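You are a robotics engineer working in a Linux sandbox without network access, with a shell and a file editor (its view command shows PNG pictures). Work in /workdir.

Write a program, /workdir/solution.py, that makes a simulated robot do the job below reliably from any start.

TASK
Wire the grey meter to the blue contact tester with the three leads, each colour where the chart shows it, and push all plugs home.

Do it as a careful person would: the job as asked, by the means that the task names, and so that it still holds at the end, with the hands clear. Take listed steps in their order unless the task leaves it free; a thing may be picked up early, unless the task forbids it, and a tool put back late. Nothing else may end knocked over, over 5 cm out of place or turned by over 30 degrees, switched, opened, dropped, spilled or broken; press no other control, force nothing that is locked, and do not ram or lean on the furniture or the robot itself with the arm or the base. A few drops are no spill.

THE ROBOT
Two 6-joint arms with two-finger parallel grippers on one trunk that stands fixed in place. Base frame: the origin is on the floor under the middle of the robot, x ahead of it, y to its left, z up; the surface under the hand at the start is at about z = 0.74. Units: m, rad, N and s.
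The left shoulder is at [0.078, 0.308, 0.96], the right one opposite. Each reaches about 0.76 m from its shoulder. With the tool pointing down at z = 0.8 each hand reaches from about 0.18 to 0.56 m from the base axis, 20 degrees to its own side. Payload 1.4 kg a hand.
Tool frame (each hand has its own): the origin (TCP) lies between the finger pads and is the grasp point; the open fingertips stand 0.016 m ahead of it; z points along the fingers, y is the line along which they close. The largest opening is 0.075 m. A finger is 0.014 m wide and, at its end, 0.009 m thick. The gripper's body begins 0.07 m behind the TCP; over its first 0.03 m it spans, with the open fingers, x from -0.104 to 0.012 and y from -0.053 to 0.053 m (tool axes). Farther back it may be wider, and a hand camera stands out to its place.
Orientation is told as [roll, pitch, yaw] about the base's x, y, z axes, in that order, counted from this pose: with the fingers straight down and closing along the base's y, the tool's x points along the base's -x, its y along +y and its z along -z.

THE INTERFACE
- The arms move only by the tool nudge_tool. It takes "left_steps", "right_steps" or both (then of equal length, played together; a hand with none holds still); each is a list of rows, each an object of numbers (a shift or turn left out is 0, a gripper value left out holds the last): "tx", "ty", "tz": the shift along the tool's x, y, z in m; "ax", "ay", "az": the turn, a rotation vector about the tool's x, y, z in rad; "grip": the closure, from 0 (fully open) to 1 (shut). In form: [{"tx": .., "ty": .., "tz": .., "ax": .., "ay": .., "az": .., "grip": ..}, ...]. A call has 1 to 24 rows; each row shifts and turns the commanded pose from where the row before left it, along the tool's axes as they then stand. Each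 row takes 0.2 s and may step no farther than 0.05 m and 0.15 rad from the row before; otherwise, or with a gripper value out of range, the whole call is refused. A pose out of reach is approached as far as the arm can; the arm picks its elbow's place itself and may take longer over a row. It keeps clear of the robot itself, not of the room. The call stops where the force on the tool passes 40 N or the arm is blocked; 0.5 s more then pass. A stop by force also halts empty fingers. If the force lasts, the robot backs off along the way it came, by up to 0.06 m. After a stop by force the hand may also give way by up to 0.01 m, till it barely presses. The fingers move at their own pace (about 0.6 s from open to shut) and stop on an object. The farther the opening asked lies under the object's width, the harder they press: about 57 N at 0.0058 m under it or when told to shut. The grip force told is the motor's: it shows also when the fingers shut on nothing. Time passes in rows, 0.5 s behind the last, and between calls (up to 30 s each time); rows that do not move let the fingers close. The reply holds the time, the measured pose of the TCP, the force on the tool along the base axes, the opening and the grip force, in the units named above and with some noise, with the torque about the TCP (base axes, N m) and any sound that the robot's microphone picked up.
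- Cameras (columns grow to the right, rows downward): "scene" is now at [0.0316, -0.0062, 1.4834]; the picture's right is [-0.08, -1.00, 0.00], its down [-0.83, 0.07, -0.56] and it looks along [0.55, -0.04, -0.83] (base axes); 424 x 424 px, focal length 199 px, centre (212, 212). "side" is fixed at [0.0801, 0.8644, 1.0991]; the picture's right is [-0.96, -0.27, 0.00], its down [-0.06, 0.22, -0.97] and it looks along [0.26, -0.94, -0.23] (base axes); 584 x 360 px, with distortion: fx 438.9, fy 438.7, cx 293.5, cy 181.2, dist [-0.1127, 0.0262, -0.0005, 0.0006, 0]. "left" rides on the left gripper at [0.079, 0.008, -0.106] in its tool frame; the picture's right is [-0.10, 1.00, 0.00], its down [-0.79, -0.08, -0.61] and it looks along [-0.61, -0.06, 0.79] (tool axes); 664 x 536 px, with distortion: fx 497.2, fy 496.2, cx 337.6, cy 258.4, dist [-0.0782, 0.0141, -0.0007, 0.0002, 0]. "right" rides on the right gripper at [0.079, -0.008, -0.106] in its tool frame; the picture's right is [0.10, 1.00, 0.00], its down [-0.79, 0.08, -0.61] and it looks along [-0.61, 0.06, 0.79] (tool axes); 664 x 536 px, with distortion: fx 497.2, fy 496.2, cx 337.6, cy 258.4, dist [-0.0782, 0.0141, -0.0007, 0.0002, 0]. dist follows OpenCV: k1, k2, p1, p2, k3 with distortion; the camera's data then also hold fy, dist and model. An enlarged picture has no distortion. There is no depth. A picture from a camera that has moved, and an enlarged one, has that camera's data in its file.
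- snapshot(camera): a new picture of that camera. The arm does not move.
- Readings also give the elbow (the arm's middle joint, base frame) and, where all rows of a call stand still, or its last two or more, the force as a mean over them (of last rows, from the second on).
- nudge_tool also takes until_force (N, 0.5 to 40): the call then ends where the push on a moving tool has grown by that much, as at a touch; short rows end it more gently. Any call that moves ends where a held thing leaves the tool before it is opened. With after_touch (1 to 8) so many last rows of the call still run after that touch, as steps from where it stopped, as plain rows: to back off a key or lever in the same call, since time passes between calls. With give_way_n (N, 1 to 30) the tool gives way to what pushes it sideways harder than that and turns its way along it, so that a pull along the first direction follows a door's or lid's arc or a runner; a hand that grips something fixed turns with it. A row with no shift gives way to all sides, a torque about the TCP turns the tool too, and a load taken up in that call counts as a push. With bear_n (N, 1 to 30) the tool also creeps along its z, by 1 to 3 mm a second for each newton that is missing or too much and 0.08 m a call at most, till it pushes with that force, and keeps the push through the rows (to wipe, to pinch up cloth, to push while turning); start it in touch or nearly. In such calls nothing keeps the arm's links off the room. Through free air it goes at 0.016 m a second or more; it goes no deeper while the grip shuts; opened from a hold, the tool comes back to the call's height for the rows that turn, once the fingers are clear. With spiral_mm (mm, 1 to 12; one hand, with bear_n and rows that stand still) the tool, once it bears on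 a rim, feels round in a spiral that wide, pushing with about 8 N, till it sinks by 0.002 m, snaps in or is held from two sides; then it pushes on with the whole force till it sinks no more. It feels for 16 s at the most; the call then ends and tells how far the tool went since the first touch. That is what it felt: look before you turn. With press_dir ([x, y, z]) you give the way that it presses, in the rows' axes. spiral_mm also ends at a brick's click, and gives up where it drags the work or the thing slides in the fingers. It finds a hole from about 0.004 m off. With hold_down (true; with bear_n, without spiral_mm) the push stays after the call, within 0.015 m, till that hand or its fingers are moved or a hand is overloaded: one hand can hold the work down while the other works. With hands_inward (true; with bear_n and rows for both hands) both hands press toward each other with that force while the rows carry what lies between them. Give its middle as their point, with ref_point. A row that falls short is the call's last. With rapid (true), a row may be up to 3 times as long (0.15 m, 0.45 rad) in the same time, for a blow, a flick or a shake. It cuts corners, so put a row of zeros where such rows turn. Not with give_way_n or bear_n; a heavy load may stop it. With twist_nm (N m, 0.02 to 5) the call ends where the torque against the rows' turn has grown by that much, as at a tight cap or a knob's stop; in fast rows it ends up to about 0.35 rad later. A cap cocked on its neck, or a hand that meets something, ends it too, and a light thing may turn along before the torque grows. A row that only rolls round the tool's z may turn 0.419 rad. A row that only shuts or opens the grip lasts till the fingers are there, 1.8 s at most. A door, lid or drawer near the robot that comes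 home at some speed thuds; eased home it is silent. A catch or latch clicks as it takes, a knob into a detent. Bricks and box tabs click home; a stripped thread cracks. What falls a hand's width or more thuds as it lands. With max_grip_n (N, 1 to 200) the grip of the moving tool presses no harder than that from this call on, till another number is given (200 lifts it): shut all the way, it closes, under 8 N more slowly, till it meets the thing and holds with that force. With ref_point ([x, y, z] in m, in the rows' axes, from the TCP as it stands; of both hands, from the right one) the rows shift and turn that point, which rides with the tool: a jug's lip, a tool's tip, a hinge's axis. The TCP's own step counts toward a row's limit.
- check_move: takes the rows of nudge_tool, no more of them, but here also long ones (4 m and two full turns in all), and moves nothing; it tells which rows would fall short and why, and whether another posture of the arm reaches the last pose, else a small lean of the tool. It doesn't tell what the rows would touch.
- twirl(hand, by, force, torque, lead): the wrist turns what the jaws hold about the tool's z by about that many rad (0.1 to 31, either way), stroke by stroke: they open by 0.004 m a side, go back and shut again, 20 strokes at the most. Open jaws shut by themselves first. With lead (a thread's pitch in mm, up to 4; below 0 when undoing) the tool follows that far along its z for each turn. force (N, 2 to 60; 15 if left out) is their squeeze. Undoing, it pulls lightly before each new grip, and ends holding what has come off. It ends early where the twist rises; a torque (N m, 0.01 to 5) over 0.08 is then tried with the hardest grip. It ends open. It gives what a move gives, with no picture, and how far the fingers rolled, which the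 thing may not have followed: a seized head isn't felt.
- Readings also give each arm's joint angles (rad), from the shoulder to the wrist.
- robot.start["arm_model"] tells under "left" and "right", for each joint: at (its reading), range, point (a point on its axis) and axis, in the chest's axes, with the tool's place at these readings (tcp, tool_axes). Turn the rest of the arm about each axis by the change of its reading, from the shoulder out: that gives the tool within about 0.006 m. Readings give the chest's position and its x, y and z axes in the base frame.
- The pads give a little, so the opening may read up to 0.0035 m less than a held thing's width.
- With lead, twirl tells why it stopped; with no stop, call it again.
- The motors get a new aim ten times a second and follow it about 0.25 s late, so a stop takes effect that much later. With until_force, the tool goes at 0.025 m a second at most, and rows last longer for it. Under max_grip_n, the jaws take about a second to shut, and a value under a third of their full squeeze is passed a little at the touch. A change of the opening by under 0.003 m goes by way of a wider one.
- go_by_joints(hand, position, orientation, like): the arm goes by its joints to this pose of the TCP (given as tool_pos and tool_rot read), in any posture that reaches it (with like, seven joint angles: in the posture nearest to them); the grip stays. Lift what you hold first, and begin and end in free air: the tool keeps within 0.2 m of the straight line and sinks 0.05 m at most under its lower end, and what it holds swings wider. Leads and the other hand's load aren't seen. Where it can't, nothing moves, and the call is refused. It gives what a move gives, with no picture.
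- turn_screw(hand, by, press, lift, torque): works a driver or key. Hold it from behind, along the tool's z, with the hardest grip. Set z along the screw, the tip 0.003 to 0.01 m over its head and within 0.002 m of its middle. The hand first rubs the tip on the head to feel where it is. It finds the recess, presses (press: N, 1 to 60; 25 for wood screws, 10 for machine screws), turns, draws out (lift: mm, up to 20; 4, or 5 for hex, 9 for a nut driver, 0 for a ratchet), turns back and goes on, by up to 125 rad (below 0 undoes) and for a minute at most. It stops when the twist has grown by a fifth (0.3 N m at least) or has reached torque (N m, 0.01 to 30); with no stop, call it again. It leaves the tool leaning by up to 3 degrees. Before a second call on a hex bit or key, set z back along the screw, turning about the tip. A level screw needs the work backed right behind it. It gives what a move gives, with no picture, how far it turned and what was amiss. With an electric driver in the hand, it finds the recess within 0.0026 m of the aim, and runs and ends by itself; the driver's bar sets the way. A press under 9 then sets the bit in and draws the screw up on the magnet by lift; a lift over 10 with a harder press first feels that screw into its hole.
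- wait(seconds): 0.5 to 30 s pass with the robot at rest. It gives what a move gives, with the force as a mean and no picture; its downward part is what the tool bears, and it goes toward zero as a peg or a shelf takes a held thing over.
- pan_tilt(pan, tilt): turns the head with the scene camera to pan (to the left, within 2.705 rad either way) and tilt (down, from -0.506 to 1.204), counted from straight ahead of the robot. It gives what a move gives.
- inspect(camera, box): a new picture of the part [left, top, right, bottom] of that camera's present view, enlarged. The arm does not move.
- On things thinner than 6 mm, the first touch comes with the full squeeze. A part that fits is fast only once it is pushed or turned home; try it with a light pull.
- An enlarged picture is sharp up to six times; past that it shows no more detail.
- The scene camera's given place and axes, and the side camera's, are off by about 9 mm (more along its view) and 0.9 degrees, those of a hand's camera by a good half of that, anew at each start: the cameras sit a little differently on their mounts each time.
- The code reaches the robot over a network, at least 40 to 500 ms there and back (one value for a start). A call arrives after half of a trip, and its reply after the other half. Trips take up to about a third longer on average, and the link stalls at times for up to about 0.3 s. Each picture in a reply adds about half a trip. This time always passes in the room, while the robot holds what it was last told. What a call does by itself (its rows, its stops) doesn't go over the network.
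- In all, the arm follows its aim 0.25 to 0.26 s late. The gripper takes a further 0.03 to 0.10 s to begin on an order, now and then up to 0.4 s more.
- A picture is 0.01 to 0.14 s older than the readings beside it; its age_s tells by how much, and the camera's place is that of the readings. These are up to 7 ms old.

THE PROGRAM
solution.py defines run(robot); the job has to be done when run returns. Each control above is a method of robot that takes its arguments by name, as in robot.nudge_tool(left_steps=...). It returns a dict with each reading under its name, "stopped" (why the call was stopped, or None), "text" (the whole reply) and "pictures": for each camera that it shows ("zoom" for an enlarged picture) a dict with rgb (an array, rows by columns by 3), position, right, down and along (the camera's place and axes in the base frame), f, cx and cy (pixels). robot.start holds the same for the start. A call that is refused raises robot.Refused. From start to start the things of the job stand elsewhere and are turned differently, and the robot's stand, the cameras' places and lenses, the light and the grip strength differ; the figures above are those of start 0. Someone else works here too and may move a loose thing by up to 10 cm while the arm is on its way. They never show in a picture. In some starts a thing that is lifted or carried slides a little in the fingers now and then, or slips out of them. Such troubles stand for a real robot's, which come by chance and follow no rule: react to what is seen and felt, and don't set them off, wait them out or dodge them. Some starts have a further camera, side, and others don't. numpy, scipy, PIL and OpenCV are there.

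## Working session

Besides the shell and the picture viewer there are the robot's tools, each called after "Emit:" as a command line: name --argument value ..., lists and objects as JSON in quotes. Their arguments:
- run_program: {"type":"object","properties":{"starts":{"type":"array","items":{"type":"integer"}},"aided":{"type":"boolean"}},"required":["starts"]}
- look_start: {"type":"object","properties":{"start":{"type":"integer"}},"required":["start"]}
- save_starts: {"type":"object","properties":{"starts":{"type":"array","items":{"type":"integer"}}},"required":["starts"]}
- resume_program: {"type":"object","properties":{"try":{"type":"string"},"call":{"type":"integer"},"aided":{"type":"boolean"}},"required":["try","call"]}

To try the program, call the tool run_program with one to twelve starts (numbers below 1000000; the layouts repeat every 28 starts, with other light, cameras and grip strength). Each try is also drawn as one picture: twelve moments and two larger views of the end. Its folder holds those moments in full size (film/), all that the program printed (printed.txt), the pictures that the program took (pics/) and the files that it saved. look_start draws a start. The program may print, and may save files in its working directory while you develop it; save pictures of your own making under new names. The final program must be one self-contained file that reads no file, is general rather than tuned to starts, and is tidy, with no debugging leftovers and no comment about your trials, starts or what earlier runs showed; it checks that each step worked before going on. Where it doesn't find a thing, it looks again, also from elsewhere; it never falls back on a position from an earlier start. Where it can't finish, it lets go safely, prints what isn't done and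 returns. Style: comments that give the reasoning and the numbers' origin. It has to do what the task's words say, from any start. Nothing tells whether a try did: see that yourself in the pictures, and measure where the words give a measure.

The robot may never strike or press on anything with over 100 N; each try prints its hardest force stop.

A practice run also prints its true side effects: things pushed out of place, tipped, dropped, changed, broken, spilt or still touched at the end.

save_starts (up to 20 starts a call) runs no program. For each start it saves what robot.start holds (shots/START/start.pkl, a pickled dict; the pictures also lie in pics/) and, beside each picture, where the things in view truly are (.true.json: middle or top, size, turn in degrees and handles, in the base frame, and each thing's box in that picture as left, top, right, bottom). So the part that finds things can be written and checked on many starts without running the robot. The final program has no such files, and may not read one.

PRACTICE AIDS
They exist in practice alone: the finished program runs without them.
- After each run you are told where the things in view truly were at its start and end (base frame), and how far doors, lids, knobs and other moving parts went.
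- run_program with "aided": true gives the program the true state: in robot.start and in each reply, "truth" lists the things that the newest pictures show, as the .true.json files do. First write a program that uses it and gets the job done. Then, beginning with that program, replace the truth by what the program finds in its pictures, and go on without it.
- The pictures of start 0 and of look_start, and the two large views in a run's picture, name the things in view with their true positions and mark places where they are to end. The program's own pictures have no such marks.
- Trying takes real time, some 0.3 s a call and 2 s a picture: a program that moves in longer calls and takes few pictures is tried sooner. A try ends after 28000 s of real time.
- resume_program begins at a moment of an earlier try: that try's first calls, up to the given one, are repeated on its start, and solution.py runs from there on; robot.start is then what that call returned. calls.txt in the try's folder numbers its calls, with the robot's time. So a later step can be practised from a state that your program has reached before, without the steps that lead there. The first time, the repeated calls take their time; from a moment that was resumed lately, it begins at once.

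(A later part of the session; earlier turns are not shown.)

View /workdir/tmp/a.png

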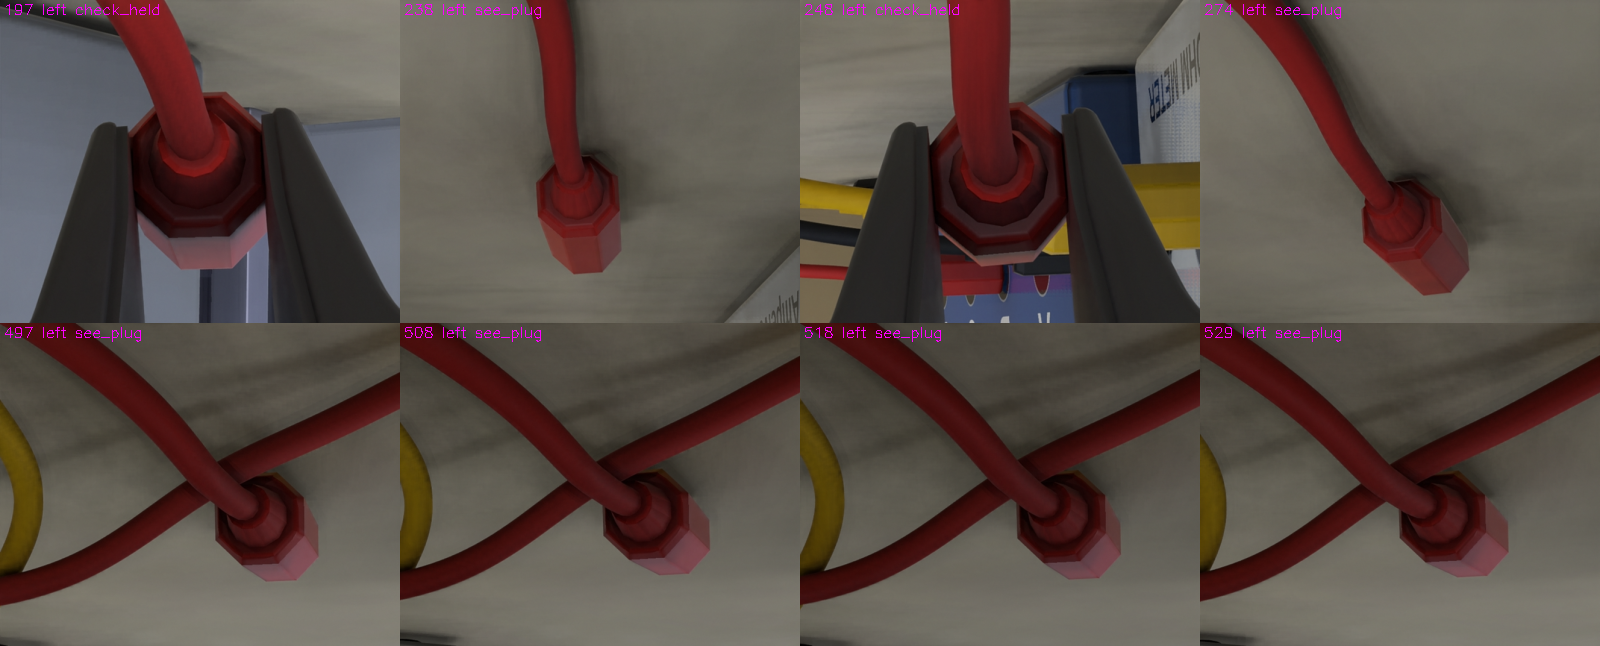

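```bash
cd /workdir && wc -l src/*.py && cat src/60_job.py
```

```text
    11 src/00_head.py
    99 src/10_geometry.py
   114 src/20_view.py
   152 src/30_boxes.py
   348 src/40_plugs.py
   111 src/45_survey.py
   304 src/50_arm.py
   156 src/55_room.py
   844 src/60_job.py
  2139 total
# ---------------------------------------------------------------- grasps

Job = collections.namedtuple("Job", "colour box socket")
Loose = collections.namedtuple("Loose", "score colour frame ground")      # what looks like a plug, and where seen
# kind: "plug" if the plug can go into its socket as it is taken, "carry" if it must be laid somewhere else
# first, "drag" if only its lead can be taken, "push" if it stands in its socket. thing: the frame of the plug or
# of that piece of lead. grasp: the tool in that frame once the fingers are shut. skew: by how much the hand comes
# down turned from that.
Plan = collections.namedtuple("Plan", "cost kind hand thing grasp skew opening")
NO_PLAN = Plan(np.inf, *[None] * 6)

OPENING = 22 * MM                     # 4 mm to spare on each side of a plug, and clear of the next socket
ENTERED = 3 * MM - PIN                # with the body's front nearer the face than this, the pin is in its hole
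GRIP_DEPTH = FLAT - 1.5 * MM          # fingertips that touch the table show 1.5 mm over it
HOLDING = (10.5 * MM, 13.8 * MM)      # a plug held by its flats reads 12 mm


def tip_height(tool):
    return apply(tool, [TIP, TIP * [-1, 1, 1]])[:, 2].min()


def grasp_at(lean, back, depth=GRIP_DEPTH):
    """The tool in a plug's frame, so far behind the body's front, with its tips this deep under the axis."""
    return pose(leaning(lean), [-back, 0, -depth - tip_height(pose(leaning(lean)))])


def overhang(grasp, box):
    """How far the fingers stand out ahead of the plug's body, under the height of this box's top."""
    points = apply(grasp, FINGER)
    return points[points[:, 2] < BOX_TOP[box] + 1.6 * MM, 0].max()


def plugging_grasps(box, clear=2.7 * MM, bite=7.5 * MM):
    """(drawback, grasp) for plugging in, with the fingers this clear of the face when the plug is home, as far
    as the pads' bite on its body allows. The fingers are wide, so the hand has to lean; by more than 45 degrees,
    the camera would lie on the table. Where the plate is in the camera's way, a hand at 16 to 18 degrees passes
    over both the plate and the low tester, but sets the pin in only part of the way."""
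    for drawback, lean in [(0, 45)] if box == "meter" else [(0, 40), (0.15, 45), (0.3, 35), (1.5, 17), (2, 16)]:
        grasp = grasp_at(lean * DEG, 0)
        pads = apply(grasp, TIP * [-1, 1, 1])[0]
        yield drawback, shift(-min(overhang(grasp, box) + clear, BODY - bite + pads)) @ grasp


def carrying_grasps(back, depth):
    """Grasps from either end that only serve to move a plug, with the pads this far behind its front."""
    for lean, way in itertools.product(np.array([15, 0, 30, 45, -8]) * DEG, (0, np.pi)):
        yield level([-back, 0, 0], way) @ grasp_at(lean, TIP[2] * np.sin(lean), depth)


def skewed(grasp, skew):
    """The grasp turned about the place where the pads meet the plug. Shutting turns the plug to them."""
    pads = apply(grasp, [0, 0, 10 * MM]) * [1, 1, 0]
    return level(pads, skew) @ shift(*-pads) @ grasp


def under_fingers(grasp):
    """Which places along a plug lie where the fingers come down; leaning fingers take more room."""
    return np.abs(ALONG - apply(grasp, TIP * [0, 0, 1])[0]) < (10 + 14 * abs(grasp[0, 2])) * MM


def way_out(over, grasp):
    """How far to slide a gripped plug along itself so that a lead that lies over it slips off its pin, or ends
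    80 mm behind its front. Lifted at once, the plug would take that lead along."""
    places, pads = ALONG[over > 0.5], apply(grasp, TIP * [0, 0, 1])[0]
    if not len(places):
        return 0.0
    nearest = places[np.abs(places - pads).argmin()]
    return nearest + 80 * MM if nearest < pads else nearest - PIN - 12 * MM


AHEAD = pose(leaning(0))              # turns a tool's frame so that its x points ahead


def cost_of(option):
    return option[0]


def above(frame, *heights):
    return [shift(z=height * MM) @ frame for height in heights]


def around(plug, margin):
    return apply(plug, cuboid((REAR - TAIL - margin, margin), (-FLAT - margin, FLAT + margin), (-FLAT, FLAT)))


# ---------------------------------------------------------------- the job

class Wiring:
    ROUNDS = 36                       # six plugs, and plenty to spare for moving them and trying again

    def __init__(self, robot):
        self.robot = robot
        hands = [Hand(robot, side) for side in ("left", "right")]
        self.room = Room(hands)
        # The head starts facing the work. An arm that stands behind it neither reaches the work nor hides it,
        # and may have a wall close by: it stays where it is.
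        self.hands = [hand for hand in hands
                      if abs(bearing_of(hand.chain.points[0]) - robot.start["head pan, tilt"][0]) < 100 * DEG]
        self.jobs = []
        self.begun = []                   # the jobs whose plug stands in its socket but has not snapped home
        self.head_error = np.zeros(3)     # where the head sees the boxes, less where the hands do
        self.shifted = set()              # the boxes that the head has found moved, until a hand has seen them
        self.ground = None                # the table as the head saw it last
        self.loose = []                   # what looks like a plug on the table
        self.searched = []                # points of the table at which a hand has looked in vain
        self.setbacks = []                # (frame, kind, cost): what has not worked at a plug that lay there
        self.taken_at = None              # the hand's reading when it shut on the plug that it holds

    def open_jobs(self):
        return [job for job in self.jobs if job not in self.room.seated and job not in self.begun]

    # ------------------------------------------------------------ getting to know the room

    def park(self, but=None, style=0):
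        """Raise the hands out of the head's view, with their cameras turned inward. They swing inward only,
        since a wall may stand close beside the robot. The other styles hide other parts of the view."""
        styles = (15, 0.25, 1.45, 95, 90), (0, 0.31, 1.38, 75, 90), (10, 0.31, 1.3, 75, 45)
        swing, radius, height, lean, roll = styles[style]
        for hand in self.hands:
            inward = -np.sign(hand.chain.points[0][1])
            goal = level([*hand.chain.points[0][:2], height], inward * swing * DEG) \
                @ pose(leaning(lean * DEG) @ turn([0, 0, inward * roll * DEG]), [radius, 0, 0])
            if hand is but or np.abs(hand.pose - goal).max() < 0.1:
                continue
            if self.room.wall is None:
                ends = hand.chain.solve([hand.read, goal])[0]
                hand.move(*[hand.chain.forward(angles)[0] for angles in np.linspace(*ends, 13)[1:]], step=45 * MM)
            else:
                self.room.travel(hand, goal)

    def find_boxes(self):
        """The boxes, the wall and the chart, as the head sees them. True once all are known."""
        room = self.room
        whole = View(self.robot.snapshot(camera="scene")["pictures"]["scene"])
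        # Both the tester and the chart's panel are blue; thrown onto the table the tester is the nearer.
        patches = [whole.on_plane(patch[0], UP * SOCKET_Z, UP) for patch in blue_patches(whole.rgb)]
        if not patches:
            return False
        near = min(patches, key=np.linalg.norm)
        view = enlarged(self.robot, apply(level(near, bearing_of(near)),
                                          cuboid((-0.25, 0.1), (-0.3, 0.4), (-0.045, 0))))
        room.boxes = boxes_in(view, near)
        if len(room.boxes) < 2:
            return False
        meter, tester = room.boxes["meter"], room.boxes["tester"]
        middle = level([*(meter + tester)[:2, 3] / 2, TABLE], heading_of(meter + tester))
        wall = wall_in(view, middle)
        if wall is None:
            return False
        room.wall = wall
        room.middle = level(middle[:3, 3], heading_of(room.wall))
        room.front = front_in(view, room.middle)
        if not self.jobs:
            frame = room.middle @ shift(0.2)                  # the chart hangs just behind the boxes
            chart = chart_in(enlarged(self.robot, apply(frame, cuboid((0, 0), (-0.35, 0.35), (0.15, 0.45)))), frame)
            self.jobs = [Job(colour, box, socket) for colour, sockets in (chart or {}).items()
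                         for box, socket in zip(("meter", "tester"), sockets)]
        return bool(self.jobs)

    def study_face(self, hand, name):
        """Look at a bare face from close by. This levels the hand and keeps the face's pattern. Returns where
        the hand's readings put the face, less where the head does; None if the hand does not get there."""
        room, box = self.room, self.room.boxes[name]
        stations = room.easiest(hand, [
            box @ level([0, side, 0], swing * DEG) @ pose(leaning(lean * DEG), [-back, 0, height])
            for lean, back, height in ((35, 0.11, 0.11), (25, 0.11, 0.14), (15, 0.06, 0.11))
            for swing in (0, 15, -15, 30, -30) for side in (0, 0.04, -0.04)], 20 * MM)
        if not stations:
            return None
        for station in stations[:3]:
            room.travel(hand, station)
            if not hand.mount_known:
                hand.find_mount(hand.look())
            view = hand.look(apply(box, cuboid((0, 0), (-0.14, 0.14), (-0.06, 0.05))))
            for _, frame, pixels in socket_rows(view, box[:3, 3], 0.17):
                frame = fit_rings(view, frame, pixels) if face_name(view, frame) == name else None
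                if frame is not None:
                    room.faces.setdefault(name, Face(view, frame))
                    hand.level_on(name, frame, box)
                    return hand.offset * [1, 1, 0]
        raise Trouble(f"the {hand.side} hand does not see the {name}'s sockets")

    def get_ready(self):
        """Find the boxes, read the chart, and level each hand on the box on its side. Where only one arm
        reaches the boxes, it studies both."""
        room = self.room
        for hand in self.hands:
            hand.find_mount(View(self.robot.start["pictures"][hand.side]))
        pan, tilt = self.robot.start["head pan, tilt"]
        for style, aside in ((0, 0), (1, 0.15), (2, -0.15), (0, 0.6), (0, -0.6), (1, 0)):
            try:
                self.park(style=style)
                if aside or room.boxes:
                    self.robot.pan_tilt(pan=pan + aside, tilt=tilt)
                for hand in self.hands:
                    if not hand.mount_known:
                        hand.find_mount(hand.look())
                if not self.find_boxes():
                    continue
                errors = []
                for name, hands in (("meter", self.hands), ("tester", self.hands[::-1])):
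                    for hand in hands:
                        error = self.study_face(hand, name)
                        if error is not None:
                            errors.append(error)
                            self.park()
                            break
                # The head's error is much the same for both boxes, unless one was moved meanwhile.
                if len(errors) == 2 and np.linalg.norm(errors[0] - errors[1]) < 35 * MM:
                    self.head_error = -np.mean(errors, axis=0)
                    fix = shift(*-self.head_error)
                    room.wall, room.middle = fix @ room.wall, fix @ room.middle
                    room.boxes = {name: fix @ frame for name, frame in room.boxes.items()}
                    for hand in self.able():
                        hand.levels = {name: (tilt, offset + self.head_error)
                                       for name, (tilt, offset) in hand.levels.items()}
                        hand.offset = hand.offset + self.head_error
                    return True
            except Trouble as trouble:
                print(f"Looking again: {trouble}.")
        return False

    def survey(self):
        """Check that the boxes are still in place, see which sockets hold their plugs, and find the loose ones."""
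        room = self.room
        self.park()
        view = enlarged(self.robot, apply(room.middle, cuboid((-0.28, 0.14), (-0.47, 0.47), (0, 0))))
        view.frame = shift(*-self.head_error) @ view.frame
        faces = {name: room.faces[name].search(view, frame) for name, frame in room.boxes.items()}
        for name, seen in faces.items():
            if seen is not None:
                place = view.on_plane(view.pixels(seen[:3, 3]), UP * SOCKET_Z, UP)
                if np.linalg.norm(place - room.boxes[name][:3, 3]) > 15 * MM:
                    trace("MOVED", name, eul(room.boxes[name]), eul(level(place, heading_of(seen))))
                    room.boxes[name] = level(place, heading_of(seen))
                    self.shifted.add(name)
        self.ground = Ground(view, apply(room.middle, [-0.05, 0, FLAT]), 0.5, room, self.hands)
        self.begun = []
        for job in [job for job in self.jobs if faces[job.box] is not None]:
            # A plug in its socket shows with 0.85 or more, an empty socket with 0.2 at most.
            share = plug_shows(view, faces[job.box] @ shift(y=SOCKET_Y[job.socket]), job.colour, self.ground.table)
            trace("seated", tuple(job), share)
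            if job in room.seated and share < 0.3:
                print(f"The {job.colour} plug is no longer in the {job.box}.")
                room.seated.remove(job)
            elif job not in room.seated and share > 0.7:
                self.begun.append(job)
        for job in self.open_jobs():
            self.choose_roll(job)
        self.loose = []
        self.note_plugs(self.ground)
        trace("loose", [(colour, round(score, 2), *eul(f)[[0, 1, 5]].round().tolist()) for score, colour, f, _ in self.loose])

    def note_plugs(self, ground):
        """Add what a picture shows of the colours that are still wanted, except where a hand saw nothing."""
        for colour in sorted({job.colour for job in self.open_jobs()}):
            for score, plug in ground.plugs(colour):
                if score > 0.6 and self.setback(plug, "absent", 10 * MM) < 2 and not any(
                        other.colour == colour and distance(plug, other.frame) < 35 * MM for other in self.loose):
                    self.loose.append(Loose(float(score), colour, plug, ground))

    def missing(self):
        """The colours of which fewer plugs are plain to see than are still wanted."""
        return list(collections.Counter(job.colour for job in self.open_jobs())
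                    - collections.Counter(plug.colour for plug in self.loose if plug.score > 0.68))

    def setback(self, plug, kind, within=30 * MM):
        """What it costs that this kind of step has failed at this place. Three failures rule it out."""
< truncated lines 280-577 >
...append((cost, spot, poses, hand))
        goal = self.best_place(job, places)
        if goal is None:
            raise Trouble(f"there is no room to draw the {job.colour} lead")
        hand.grip(plan.opening)
        self.room.travel(hand, *above(target, 25))
        high = hand.lower(target, 0.3 * MM)
        hand.grip(2 * MM)                                     # a harder grip squeezes the 4 mm lead out
        trace("drag", high * 1000, hand.opening * 1000, eul(target), eul(goal), plan.cost)
        for _ in range(4):
            if not 2.3 * MM < hand.opening < 5.5 * MM:
                raise Trouble(f"the fingers do not have the {job.colour} lead alone")
            with contextlib.suppress(Slipped):                # also said of a lead that only shifts in the fingers
                hand.move(shift(z=goal[2, 3] + high - hand.pose[2, 3]) @ hand.pose)
                hand.move(shift(z=high) @ goal, step=10 * MM, limit=SNAG)
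                break
        self.release(hand)

    # ------------------------------------------------------------ plugging in

    def see_socket(self, hand, job, reach):
        """Level the hand on the face. If the box was moved, which is more than the readings are off from
        posture to posture, bring its frame up to date instead and return True."""
        box, face = self.room.boxes[job.box], self.room.faces[job.box]
        view = hand.look()
        seen = face.track(view, box, reach)
        if seen is None:
            seen = face.search(view, box)
            seen = None if seen is None else face.track(view, seen, 12 * MM)
        if seen is None:
            raise Trouble(f"the {job.box}'s face is not in sight")
        trace("face", eul(inverse(box) @ seen))
        moved = job.box in self.shifted or np.hypot(*(seen - box)[:2, 3]) > 18 * MM
        if moved:
            self.room.boxes[job.box] = level([*seen[:2, 3], SOCKET_Z], heading_of(seen))
            self.shifted.discard(job.box)
        hand.level_on(job.box, seen, self.room.boxes[job.box])
        return moved

    def come_before(self, hand, job, grasp):
        """Bring the hand before and above the socket, and look at the face; again if the box was moved."""
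        hand.recall(job.box)
        for reach in (20 * MM, 10 * MM):
            self.room.travel(hand, self.room.socket(job) @ shift(-35 * MM, 0, 40 * MM) @ grasp)
            if not self.see_socket(hand, job, reach):
                break

    def line_up(self, hand, job):
        """The frame along whose x the held plug goes in. It is the socket's, unless the plug has tipped in the
        fingers so that the hand would have no room: the pin has some degrees of play in its hole."""
        options = []
        for pitch in range(-4, 5):
            socket = self.room.socket(job) @ pose(turn([0, pitch * DEG, 0]))
            poses = [socket @ shift(-back * MM) @ inverse(hand.held) for back in (28, 11)]
            room, gap, height = (margin.min() for margin in self.room.margins(hand, poses, hand.opening))
            if room > 0.03 and gap > 0 and height > 10 * MM:
                options.append((abs(pitch) / 2 + max(4 - gap / MM, 0), socket))
        if not options:
            raise Trouble(f"the {job.colour} plug cannot go in as it is held")
        trace("line", eul(inverse(self.room.socket(job)) @ min(options, key=cost_of)[1])[4], min(options, key=cost_of)[0])
        return min(options, key=cost_of)[1]

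    def push(self, hand, job, socket, sweep=()):
        """Push the plug along this frame's x, harder where it does not go on, until it snaps home or the fingers
        are at the face. It slides with 5 to 10 N and snaps at about 14 N; with 21 N a box may turn. A pin that
        stands on the rim is first led to each of the heights (mm) in sweep. Returns where the body's front stands
        before the face (0 is home), and the hardest push (N), in which the joints' lead counts as 4 N."""
        def place():
            return (inverse(socket) @ hand.pose @ hand.held)[:3, 3]
        grasp, force, sweep, up = inverse(hand.held), 2, list(sweep), 0.0
        # Under load the readings run 2 to 4 mm ahead of the fingers.
        deepest = min(2 * MM - overhang(inverse(self.room.socket(job)) @ socket @ grasp, job.box), 7 * MM)
        lead, depth, hardest = (hand.aim - hand.read)[:3, 3], place()[0], 0
        while not hand.snapped and depth < deepest:
            against, *aside = -hand.force @ socket[:3, :3]
            hardest = max(force + 4, against)
            if hardest > (18.5 if depth > ENTERED else 14) or np.hypot(*aside) > 16:
                break
            goal = socket @ shift(depth + MM, 0, up)
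            hand.press(goal @ grasp, goal[:3, 3], socket[:3, 0] * force, lead)
            trace("push", force, place() * 1000, socket[:3, :3].T @ hand.force, "snap" * hand.snapped)
            stuck = place()[0] - depth < 0.8 * MM
            if stuck and sweep and force > 3 and not hand.snapped:
                # By now a pin that has found its hole is 4 mm in. The joints' play lets the loaded hand stand up
                # to 3 mm aside, which only a picture shows.
                self.see_socket(hand, job, 6 * MM)
                trace("seek", place() * 1000, sweep)
                up, sweep, stuck = (sweep[0] * MM, sweep[1:], False) if place()[0] < ENTERED else (up, [], True)
            depth = place()[0]
            if depth < ENTERED:                               # not yet in the hole: keep the pin before it
                lead = lead - 0.5 * socket[:3, 1:3] @ (place()[1:] - [0, up])
            force += 1.5 * stuck
        goal = socket @ shift(depth)
        hand.press(goal @ grasp, goal[:3, 3], np.zeros(3), lead)
        trace("relax", place() * 1000, socket[:3, :3].T @ hand.force)
        return depth, hardest

    def leave(self, hand, job):
        """Let go of a plug that stands in its socket, and rise."""
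        hand.grip(OPENING)
        hand.held = None
        hand.move(shift(*-12 * MM * self.room.socket(job)[:3, 0] + 45 * MM * UP) @ hand.pose, step=10 * MM)

    def draw_out(self, hand, job):
        """Straight back, in case the pin is in its hole. A plug that holds against that is left standing there."""
        try:
            hand.move(shift(*-25 * MM * self.room.socket(job)[:3, 0]) @ hand.pose, step=5 * MM, limit=SNAG)
        except Caught:
            self.leave(hand, job)

    def plug_in(self, hand, job):
        def station(socket, back):
            return socket @ shift(-back * MM) @ inverse(hand.held)
        self.come_before(hand, job, inverse(hand.held))
        self.check_held(hand, job.colour)
        hand.move(station(self.line_up(hand, job), 28), limit=SNAG)
        self.see_socket(hand, job, 10 * MM)
        hand.snapped = False
        try:
            # The hole takes a pin from about 1.5 mm off. The camera looks along the plug from above, so it
            # tells left from right well and the height less well: if the pin stands on the rim, try that.
            for again, up in enumerate((0, 0, -2, 2)):
                hand.settle(station(self.line_up(hand, job), 21), MM, SNAG if again else None)
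                self.check_held(hand, job.colour)
                self.see_socket(hand, job, 6 * MM)
                socket = shift(z=up * MM) @ self.line_up(hand, job)
                hand.settle(station(socket, 17), 0.5 * MM)
                depth, _ = self.push(hand, job, socket, (0, 0, 0, -2, 0, 2, 0))
                if depth > ENTERED and not hand.snapped:
                    depth = self.depth_seen(hand, job)
                if hand.snapped or depth > 5 * MM - PIN:      # so far in, the plug stays when the fingers let go
                    break
            else:
                raise Trouble(f"the {job.colour} plug does not go into its socket")
        except Trouble:
            if not hand.snapped:
                self.draw_out(hand, job)
                raise
        self.push_home(hand, job, depth)

    def depth_seen(self, hand, job):
        """Where the pictures show the body's front before the face, to about 2 mm; -PIN unless the pin is in its
        hole. A pin that stands on the rim lets the hand go on too, by tipping the plug."""
        self.check_held(hand, job.colour)
        self.see_socket(hand, job, 6 * MM)
        plug = inverse(self.room.socket(job)) @ hand.pose @ hand.held
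        trace("stays", eul(plug))
        return plug[0, 3] if np.hypot(*plug[1:3, 3]) < 2.5 * MM and abs(plug[2, 0]) < 6 * DEG else -PIN

    def push_home(self, hand, job, depth):
        """Until the plug, which stands in its socket at this depth, is home: take it afresh and farther back,
        which frees it of side loads, and push again. Taken so, a plug snaps with 15 N at most. The microphone may
        miss that, so a plug is home too if it is seen at the face and twice does not yield to more. A pull would
        not tell: a plug short of home may hold 13 N, and one that is home may come out with as little."""
        firm = 0
        try:
            for _ in range(4):
                if hand.snapped or firm == 2:
                    break
                hand.grip(OPENING)
                hand.held = None
                self.see_socket(hand, job, 6 * MM)
                plan = self.pushing(job, [hand])
                plug = plan.thing @ shift(min(depth, -2 * MM))
                hand.settle(plug @ plan.grasp, 0.7 * MM)
                hand.grip(0)
                trace("regrip", hand.opening * 1000, eul(plan.grasp), depth * 1000, plan.cost)
                if hand.opening < 2 * CABLE:
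                    raise Trouble(f"the fingers missed the {job.colour} plug in its socket")
                hand.held = hand.taken = inverse(hand.pose) @ plug
                _, hardest = self.push(hand, job, plan.thing)
                if not hand.snapped:
                    seen = self.depth_seen(hand, job)
                    depth, firm = max(depth, seen), firm + (hardest > 17.5 and seen > -4.5 * MM)
        finally:
            if hand.snapped or firm == 2:
                self.room.seated.add(job)
                print(f"The {job.colour} plug is home in the {job.box}'s socket {job.socket + 1}.")
            self.leave(hand, job)
        if job not in self.room.seated:
            raise Trouble(f"the {job.colour} plug does not go home")

    def take_up_again(self, job, plan):
        """Go back to a plug that stands in its socket, between 2 and 10 mm short of home, and push it home."""
        hand, depth = plan.hand, -6 * MM
        hand.grip(OPENING)
        self.come_before(hand, job, plan.grasp)
        for height in (25 * MM, 0):
            hand.move(self.room.socket(job) @ shift(depth, 0, height) @ plan.grasp, limit=SNAG)
            self.see_socket(hand, job, 10 * MM)
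        hand.snapped, self.taken_at = False, None
        self.push_home(hand, job, depth)

    # ------------------------------------------------------------ the whole

    def let_go(self, hand, job, caught):
        """After a trouble: lay down what the hand still holds, and free the fingers. What is caught goes back
        to where it came from."""
        ways = [lambda: self.lay_down(hand, job)]
        if self.taken_at is not None:
            ways.append(lambda: self.set_down(hand, hand.as_true(self.taken_at)))
        for way in ways[::-1] if caught else ways:
            if hand.held is not None and hand.opening > 2 * CABLE:
                try:
                    way()
                except Trouble as trouble:
                    print(f"Laying the plug down did not work: {trouble}.")
        if hand.shut:
            self.release(hand)

    def attempt(self, job, plug, plan):
        """Carry out a plan. What did not work at this plug costs more the next time, so that other ways are
        tried in turn."""
        trace("JOB", tuple(job), plan.hand.side, eul(plug), plan.kind, plan.cost)
        self.park(but=plan.hand)
        try:
            if plan.kind == "drag":
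                self.drag(job, plug, plan)
            elif plan.kind == "push":
                self.take_up_again(job, plan)
            elif self.pick(job, plug, plan).kind == "carry":
                self.lay_down(plan.hand, job)
            else:
                self.plug_in(plan.hand, job)
        except Exception as trouble:      # a fit that breaks down on an odd picture is a trouble like any other
            print(f"Trying again: {trouble}.")
            trace("EXC", "" if isinstance(trouble, Trouble) else traceback.format_exc())
            caught = isinstance(trouble, Caught) and plan.hand.opening > HOLDING[0]
            self.setbacks.append((plug, "plug", 8 * caught))
            self.let_go(plan.hand, job, caught)
        finally:
            self.setbacks.append((plug, plan.kind, 3 * (job not in self.room.seated)))

    def next_step(self):
        """(job, plug, plan) to go on with; None if nothing more can be done."""
        for job in self.begun:
            plan = self.pushing(job, self.able())
            if plan.cost + self.setback(plan.thing, "push") < np.inf:
                return job, plan.thing, plan
        if not self.open_jobs():
            return None
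        # A hidden plug comes first, before other leads are laid over it.
        choice = (self.missing() and self.search(False)) or self.choose(self.loose)
        # What no hand gets at is drawn out by its lead, from where that runs out of the head's sight.
        choice = choice or self.choose(
            (Loose(0.75, colour, end, self.ground) for colour in {job.colour for job in self.open_jobs()}
             for end in self.ground.lost_ends(colour)
             if all(distance(end, self.room.socket(job)) > 0.1 for job in self.jobs)), ("drag",))
        if not choice:
            self.searched = []
            choice = self.search(True)
        if not choice and self.setbacks:                      # all ways have failed: try them once more
            self.setbacks = []
            return self.next_step()
        return choice

    def work(self):
        if not self.get_ready():
            print("Not done: the boxes or the chart were not found, so nothing is wired.")
            return
        for _ in range(self.ROUNDS):
            try:
                self.survey()
                choice = self.next_step()
                if choice is None:
                    break
                self.attempt(*choice)
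            except Exception as trouble:
                print(f"Looking again: {trouble}.")
                trace("EXC", "" if isinstance(trouble, Trouble) else traceback.format_exc())
        with contextlib.suppress(Trouble):
            self.park()
        for job in self.jobs:
            if job not in self.room.seated:
                print(f"Not done: the {job.colour} plug is not home in the {job.box}'s socket {job.socket + 1}.")


def run(robot):
    Wiring(robot).work()
```

```bash
cd /workdir && sed -n 276,580p src/60_job.py
```

```text
    def plugging_poses(self, job, grasp):
        socket, deepest = self.room.socket(job), max(overhang(grasp, job.box) + 2.7 * MM, 0)
        return [socket @ shift(-back, 0, up) @ grasp for back, up in ((deepest, 0), (30 * MM, 0), (35 * MM, 40 * MM))]

    def plugging_strain(self, hand, job, grasp):
        return self.room.strain(hand, self.plugging_poses(job, grasp), OPENING, 1.5 * MM)

    def choose_roll(self, job):
        """The pin is round, so the hand may roll away from a box that stands close beside the socket. It should
        have 8 mm to spare on either side."""
        best = (np.inf, 0.0)
        for roll in np.array([0, 12, -12, 24, -24]) * DEG:
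            self.room.rolls[job] = roll
            for hand, (drawback, grasp) in itertools.product(self.able(), plugging_grasps(job.box)):
                cost = drawback + abs(roll) / (12 * DEG)
                if cost + 0.8 < best[0]:                              # the face alone makes a strain of 0.8
                    poses = [shift(*side * self.room.boxes[job.box][:3, 1]) @ frame
                             for frame in self.plugging_poses(job, grasp) for side in (-8 * MM, 8 * MM)]
                    lack = max(-self.room.margins(hand, poses, OPENING)[1].min(), 0)
                    best = min(best, (cost + self.plugging_strain(hand, job, grasp) + min(lack / (2 * MM), 4), roll))
        self.room.rolls[job] = best[1]

    def picking(self, kind, hand, thing, grasp, cost):
        """The best plan to take a lying thing into this grasp. Up to a skew of 40 degrees the fingers turn a
        plug to its flats; with more they may hold it by its corners, which still does to carry it."""
        best = NO_PLAN
        for degrees in sorted(range(-40, 41, 10) if kind == "plug" else range(-60, 61, 10), key=abs):
            least, skew = cost + abs(degrees) / 12, degrees * DEG
            if least < best.cost:
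                opening = OPENING + 16 * MM * abs(np.tan(skew))       # a skewed plug takes more room
                strain = self.room.strain(hand, above(thing @ skewed(grasp, skew), 0, 25, 50), opening)
                best = min(best, Plan(least + strain, kind, hand, thing, grasp, skew, opening), key=cost_of)
        return best

    def dragging(self, colour, piece, ground, hands, cost):
        """The best plan to take this piece of lead. A lead that crosses there covers a seventh of the patch.
        Fingers that lean far hold it only with a corner."""
        cost += 25 * ground.litter(piece, (-15, 15), (-11, 11), colour) \
            + sum(12 * ground.litter(piece, (-15, 15), sides) for sides in ((11, 22), (-22, -11)))
        return min((self.picking("drag", hand, piece, grasp, cost + grasp[0, 2] ** 2)
                    for hand in hands for grasp in carrying_grasps(0, CABLE - 0.3 * MM)), key=cost_of)

    def plan(self, job, plug, ground, hands, kinds):
        """The best way to get at a plug for this job; None if there is none. The fixed costs (5.5 and 8) stand
        for the further steps and risks of carrying and dragging. Other leads must not come between the fingers:
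        one that lies over the plug (for 4 mm of its length or more) is left before or behind them, and over
        one that runs beside it (for more than 12 mm) they shut 4.5 mm higher. Such grasps only do for carrying."""
        best, (over, beside) = NO_PLAN, ground.leads_at(plug, job.colour)
        for hand, (drawback, grasp) in itertools.product(hands if "plug" in kinds else [], plugging_grasps(job.box)):
            zone = under_fingers(grasp)
            cost = drawback + self.setback(plug, "plug") + 2 * over[zone].sum() + max(beside[zone].sum() - 12, 0) / 2
            if cost < best.cost:
                cost += self.plugging_strain(hand, job, grasp)
                best = min(best, self.picking("plug", hand, plug, grasp, cost), key=cost_of)
        depth = GRIP_DEPTH - 4.5 * MM * (beside[(ALONG > REAR - TAIL) & (ALONG < 5 * MM)].sum() > 4)
        for back, drawback in ((BODY / 2, 0), (3 * MM, 0.7), (BODY - 3 * MM, 0.7)) if "carry" in kinds else ():
            for hand, grasp in itertools.product(hands, carrying_grasps(back, depth)):
                # A hand that faces away from the boxes can lay the plug down in few places.
                away = (plug @ grasp @ AHEAD)[:3, 0] @ self.room.middle[:3, 0] < 0
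                cost = 5.5 + drawback + 1.5 * away + self.setback(plug, "carry") + over[under_fingers(grasp)].sum()
                if cost < best.cost:
                    best = min(best, self.picking("carry", hand, plug, grasp, cost), key=cost_of)
        for i, piece in enumerate(ground.lead(job.colour, plug) if "drag" in kinds else []):
            cost = 8 + self.setback(plug, "drag") + 0.1 * i
            if i >= 2 and cost < best.cost:
                best = min(best, self.dragging(job.colour, piece, ground, hands, cost), key=cost_of)
        return best if best.cost < np.inf else None

    def pushing(self, job, hands):
        """The best plan to push home a plug that stands in its socket: from so far back that the fingers stay
        5 mm clear of the face, by its tail if need be."""
        socket = self.room.socket(job)
        return min((Plan(drawback + self.plugging_strain(hand, job, grasp), "push", hand, socket, grasp, 0.0, OPENING)
                    for hand in hands for drawback, grasp in plugging_grasps(job.box, 5 * MM, -TAIL)), key=cost_of)

    def comes_later(self, job):
        """A lead that is drawn over a seated plug arches up to the height of the robot's plate, and would stay
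        leaning on it. So a socket near the plate waits for those of its box that are farther off."""
        def off(job):
            return outside(self.room.socket(job)[:3, 3], np.eye(4), PLATE)
        return off(job) < 0.18 and any(other.box == job.box and off(other) > off(job) for other in self.open_jobs())

    def choose(self, plugs, kinds=("plug", "carry", "drag")):
        """(job, plug, plan) to go on with: a plug that is plain to see, easy to take and clear of other
        leads, and of these one near the middle, where the leads of seated plugs will come to hang. Each
        end of a lead goes to the nearer box, so that no lead is looped."""
        options = []
        for score, colour, plug, ground in plugs:
            job = min((job for job in self.open_jobs() if job.colour == colour),
                      key=lambda job: distance(plug, self.room.boxes[job.box]))
            if min(self.plugging_strain(hand, job, grasp)
                   for hand in self.able() for _, grasp in plugging_grasps(job.box)) == np.inf:
                continue
            plan = self.plan(job, plug, ground, self.able(), kinds)
            if plan is not None:
                aside = abs((inverse(self.room.middle) @ plug)[1, 3])
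                options.append((8 * max(0.75 - score, 0) + 0.1 * plan.cost + 4 * aside + 1.5 * self.comes_later(job)
                                + 2 * self.setback(plug, "absent", 10 * MM), job, plug, plan))
        return min(options, key=cost_of)[1:] if options else None

    def best_place(self, job, places):
        """Of these (cost, plug's frame, poses that the hand must take for it, hand), the last pose for the
        place from which the plug is best taken up again, or else comes nearest to its socket. None if the hand
        reaches none."""
        best = (np.inf, None)
        for cost, spot, poses, hand in sorted(places, key=cost_of):
            if cost < best[0] and self.room.gaps(apply(spot, PLUG)).min() > 20 * MM:
                cost += self.room.strain(hand, poses, OPENING)
                if cost < best[0]:
                    plan = self.plan(job, spot, self.ground, self.able(), ("plug",))
                    cost += 12 + 20 * distance(spot, self.room.socket(job)) if plan is None else plan.cost
                    cost += 3 * (not self.room.in_sight(self.ground.eye, apply(spot, [REAR, 0, 0])))
                    best = min(best, (cost, poses[-1]), key=cost_of)
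        return best[1]

    # ------------------------------------------------------------ picking and laying down

    def look_down(self, hand, point, heading):
        hand.recall(self.room.box_near(point))
        stations = self.room.lookouts(hand, point, heading) or self.room.lookouts(hand, point, heading, (-0.05, 0.05))
        if not stations:
            raise Trouble(f"the {hand.side} hand cannot look there")
        self.room.travel(hand, stations[0])

    def see_plug(self, hand, colour, plug, reach, swing):
        """The pose of the lying plug that the hand's camera shows near this one, and the ground round it. The
        readings may be 25 mm off here. Unless the plug is farther off, and so was moved, it corrects them: the
        room that the fingers have is known from the same picture as the plug."""
        view, middle = hand.look(around(plug, reach)), apply(plug, [-BODY / 2, 0, 0])
        # From one posture to the next the readings shift by up to 12 mm in height.
        grounds = [Ground(view, middle + up * MM * UP, reach + 70 * MM, self.room, [hand]) for up in (0, 9, -9)]
        seen = lying_plug(view, grounds, colour, plug, reach, swing)
        if seen is None:
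            raise Trouble(f"the hand's camera does not show the {colour} plug")
        error = apply(seen, [-BODY / 2, 0, 0]) - middle
        error[:2] *= np.linalg.norm(error[:2]) < 28 * MM
        trace("anchor", error * 1000)
        hand.anchor(view, error)
        return shift(*-error) @ seen, Ground(view, middle, reach + 70 * MM, self.room, [hand])

    def search(self, everywhere):
        """Look with the hands for the plugs that the head misses: where the plate or a box hides the table from
        it, or else everywhere. Returns what to go on with, if anything."""
        room, wanted = self.room, self.missing()
        points = grid(shift(z=FLAT) @ room.middle, 0, np.arange(-0.24, 0.13, 0.04), 1, np.arange(-0.5, 0.5, 0.04))
        points = points[room.on_table(points) & (room.gaps(points + 0.07 * UP) > 8 * MM)]
        points = sorted(points, key=lambda point: (not self.ground.hides(point), np.linalg.norm(point)))
        for point in points if everywhere else filter(self.ground.hides, points):
            hand = min(self.able(), key=lambda hand: np.linalg.norm(hand.chain.points[0] - point))
            bearing = bearing_of(point - hand.chain.points[0])
            if any(np.linalg.norm(point - other) < 70 * MM for other in self.searched) \
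                    or not room.lookouts(hand, point, bearing):
                continue
            self.searched.append(point)
            try:
                self.park(but=hand)
                self.look_down(hand, point, bearing)
            except Trouble:           # the robot keeps its arms farther off its body than is reckoned here
                continue
            known = len(self.loose)
            self.note_plugs(Ground(hand.look(), point, 0.16, room, [hand], 14 * MM))
            trace("search", point, [(colour, round(score, 2), *eul(f)[[0, 1, 5]].round().tolist()) for score, colour, f, _ in self.loose[known:]])
            choice = self.choose(plug for plug in self.loose[known:] if everywhere or plug.colour in wanted)
            if choice:
                self.searched.pop()
                return choice
        return None

    def pick(self, job, plug, plan):
        """Take up the plug, after two closer looks. Returns the plan that was carried out."""
        hand, spot = plan.hand, plug
        hand.grip(plan.opening)
        self.look_down(hand, apply(plug, [-BODY / 2, 0, 0]), heading_of(plug @ skewed(plan.grasp, plan.skew) @ AHEAD))
        try:
            plug, ground = self.see_plug(hand, job.colour, plug, 45 * MM, 180)
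        except Trouble:
            self.setbacks += [(spot, "absent", 1), (spot, "plug", 5), (spot, "carry", 5)]
            raise
        for _ in range(2):
            plan = self.plan(job, plug, ground, [hand], ("plug", "carry"))
            if plan is None:
                break
            slide = way_out(ground.leads_at(plan.thing, job.colour)[0], plan.grasp)
            hand.grip(plan.opening)
            self.room.travel(hand, *above(plug @ skewed(plan.grasp, plan.skew), 30))
            plug, _ = self.see_plug(hand, job.colour, plug, 18 * MM, 20)
            trace("plan", plan.kind, plan.cost, plan.skew / DEG, eul(plan.grasp), "slide", slide * 1000, *[float(x[under_fingers(plan.grasp)].sum()) for x in ground.leads_at(plan.thing, job.colour)])
            if self.room.strain(hand, [plug @ skewed(plan.grasp, plan.skew)], plan.opening, 0) < np.inf:
                self.take(job, plug, plan, slide)
                return plan
        self.setbacks += [(spot, "plug", 8), (spot, "carry", 8)]
        raise Trouble(f"the fingers have no room at the {job.colour} plug")

    def take(self, job, plug, plan, slide):
        """Shut the fingers on the plug, slide it this far along itself if there is room, and lift it."""
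        hand, askew = plan.hand, skewed(plan.grasp, plan.skew)
        high = hand.lower(plug @ askew, 0.5 * MM + GRIP_DEPTH + tip_height(plan.grasp))
        if high > 8 * MM:
            raise Trouble(f"the fingers came down on something beside the {job.colour} plug")
        hand.grip(0)
        trace("grip", high * 1000, hand.opening * 1000, hand.force)
        by_flats = HOLDING[0] < hand.opening < HOLDING[1]
        if not (by_flats or (abs(plan.skew) > 45 * DEG and HOLDING[0] < hand.opening)):
            raise Trouble(f"the fingers did not get the {job.colour} plug")
        hand.held = hand.taken = inverse(plan.grasp if by_flats else askew)
        self.taken_at = hand.read
        for length in slide * np.array([1, 0.7, 0.4] if slide else []):
            goal = shift(*length * plug[:3, 0] + 2 * MM * UP) @ hand.pose
            room, gap, _ = self.room.margins(hand, [goal], hand.opening, hand.held)
            if room[0] > 0.03 and gap[0] > 6 * MM:
                hand.move(goal, step=10 * MM, limit=SNAG)
                self.taken_at = shift(z=-2 * MM) @ hand.read
                break
        hand.move(*above(hand.pose, 45), limit=SNAG)
        if plan.kind == "plug":
            self.check_held(hand, job.colour)

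    def check_held(self, hand, colour):
        """Measure how the plug sits in the fingers; it may have slid or slipped out."""
        view = hand.look(around(hand.pose @ hand.held, 8 * MM))
        if hand.opening < HOLDING[0]:
            raise Trouble(f"the {colour} plug slipped out of the fingers")
        plug, fit = held_plug(view, hand.pose @ hand.held)
        if covered(view, plug, colour) > 0.15:
            trace("covered", covered(view, plug, colour))
            raise Caught(f"another lead lies between the fingers with the {colour} plug")
        # The picture tells the distance from the camera only to 2.5 mm. Unless the plug has slid, it sits at
        # the pads as it was taken: to 2.5 mm lengthwise, and to 1 mm in height, since the table was felt.
        pads = apply(inverse(hand.taken), [0, 0, 10 * MM]) * [1, 0, 0]
        slides = np.linspace(-6, 6, 49)[:, None] * MM * unit(apply(plug, [REAR, 0, 0]) - view.frame[:3, 3])
        off = (apply(inverse(hand.pose @ hand.taken), apply(plug, pads) + slides) - pads) / [2.5 * MM, 2.5 * MM, MM]
        costs = ((slides / (2.5 * MM)) ** 2).sum(1) + 4 * np.log1p((off ** 2).sum(1) / 4)
        hand.held = inverse(hand.pose) @ shift(*slides[costs.argmin()]) @ plug
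        trace("held", eul(inverse(hand.held))[[0, 1, 2, 4]], "slide", (costs.argmin() - 24) / 4, fit, covered(view, plug, colour))

    def lay_down(self, hand, job):
        """Lay the held plug on a bare part of the table, from where it can be plugged in."""
        room, places = self.room, []
        lean = np.arctan2(hand.held[2, 0], abs(hand.held[0, 0]))
        for x, y, heading in cuboid((-0.05, -0.08, -0.11), np.arange(-0.3, 0.31, 0.03), range(-120, 121, 20)):
            spot = room.middle @ level([x, y, FLAT], heading * DEG)
            # A plug that has slid in the fingers must not make the hand lean more than the camera allows.
            target = spot @ pose(turn([0, max(lean - 45 * DEG, 0), 0])) @ inverse(hand.held)
            lowest = min(tip_height(target), apply(target @ hand.held, BODY_CORNERS)[:, 2].min())
            cost = 20 * self.ground.litter(spot, (-50, 15), (-25, 25)) + abs(heading) / 60 \
                + 4 * distance(spot, hand.pose)
            places.append((cost, spot, above(shift(z=TABLE + 0.5 * MM - lowest) @ target, 35, 0), hand))
        target = self.best_place(job, places)
        if target is None:
            raise Trouble("there is no free place for the plug")
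        self.set_down(hand, target)

    def set_down(self, hand, target):
        self.room.travel(hand, *above(target, 35))
        hand.lower(target)
        self.release(hand)

    def release(self, hand):
        hand.grip(max(hand.opening, HOLDING[1]) + 12 * MM)
        hand.held = None
        hand.move(*above(hand.pose, 35))

    def drag(self, job, plug, plan):
        """Draw a plug that the fingers cannot get at over the table by its lead, gently held."""
        hand, piece = plan.hand, plan.thing
        hand.grip(plan.opening)
        self.look_down(hand, piece[:3, 3], heading_of(piece @ skewed(plan.grasp, plan.skew) @ AHEAD))
        view, plan = hand.look(around(piece @ shift(BODY / 2), 45 * MM)), NO_PLAN
        found = Ground(view, piece[:3, 3], 80 * MM, self.room, [hand]).lead_across(job.colour, piece, 28)
        if found is not None:
            hand.anchor(view, (found - piece)[:3, 3])
        ground = Ground(view, piece[:3, 3], 80 * MM, self.room, [hand])
        for along in (0, -15, 15, -30):
            found = ground.lead_across(job.colour, piece @ shift(along * MM), 18)
            if found is not None:
                plan = min(plan, self.dragging(job.colour, found, ground, [hand], abs(along) / 30), key=cost_of)
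        if plan is NO_PLAN:
            raise Trouble(f"the hand finds no place to take the {job.colour} lead")
        piece, target, places = plan.thing, plan.thing @ skewed(plan.grasp, plan.skew), []
        per_metre = -15 if self.ground.hides(plug[:3, 3]) else 5      # a plug out of sight may lie far behind
        for length, bend in itertools.product(np.arange(0.04, 0.17, 0.02), np.arange(-75, 76, 15) * DEG):
            # The plug trails the hand, so it ends on the line from the hand to where it lies now.
            way = -length * turn(UP * bend) @ piece[:3, 0]
            end = piece[:3, 3] + way
            ahead = unit((plug[:3, 3] - end) * [1, 1, 0])
            spot = level(end + ahead * distance(plug, piece) + UP * (FLAT - CABLE), bearing_of(ahead))
            if self.room.on_table(end) and self.room.gaps(np.linspace(plug[:3, 3], spot[:3, 3], 9)).min() > 0:
                cost = per_metre * length + abs(bend) + 10 * self.ground.litter(spot, (-40, -10), (-22, 22))
                poses = [shift(*way * share + UP * 10 * MM) @ target for share in (0.3, 0.6, 1)]
                places.append((cost, spot, poses, hand))
        goal = self.best_place(job, places)
        if goal is None:
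            raise Trouble(f"there is no room to draw the {job.colour} lead")
        hand.grip(plan.opening)
        self.room.travel(hand, *above(target, 25))
        high = hand.lower(target, 0.3 * MM)
        hand.grip(2 * MM)                                     # a harder grip squeezes the 4 mm lead out
        trace("drag", high * 1000, hand.opening * 1000, eul(target), eul(goal), plan.cost)
        for _ in range(4):
            if not 2.3 * MM < hand.opening < 5.5 * MM:
                raise Trouble(f"the fingers do not have the {job.colour} lead alone")
            with contextlib.suppress(Slipped):                # also said of a lead that only shifts in the fingers
                hand.move(shift(z=goal[2, 3] + high - hand.pose[2, 3]) @ hand.pose)
                hand.move(shift(z=high) @ goal, step=10 * MM, limit=SNAG)
```

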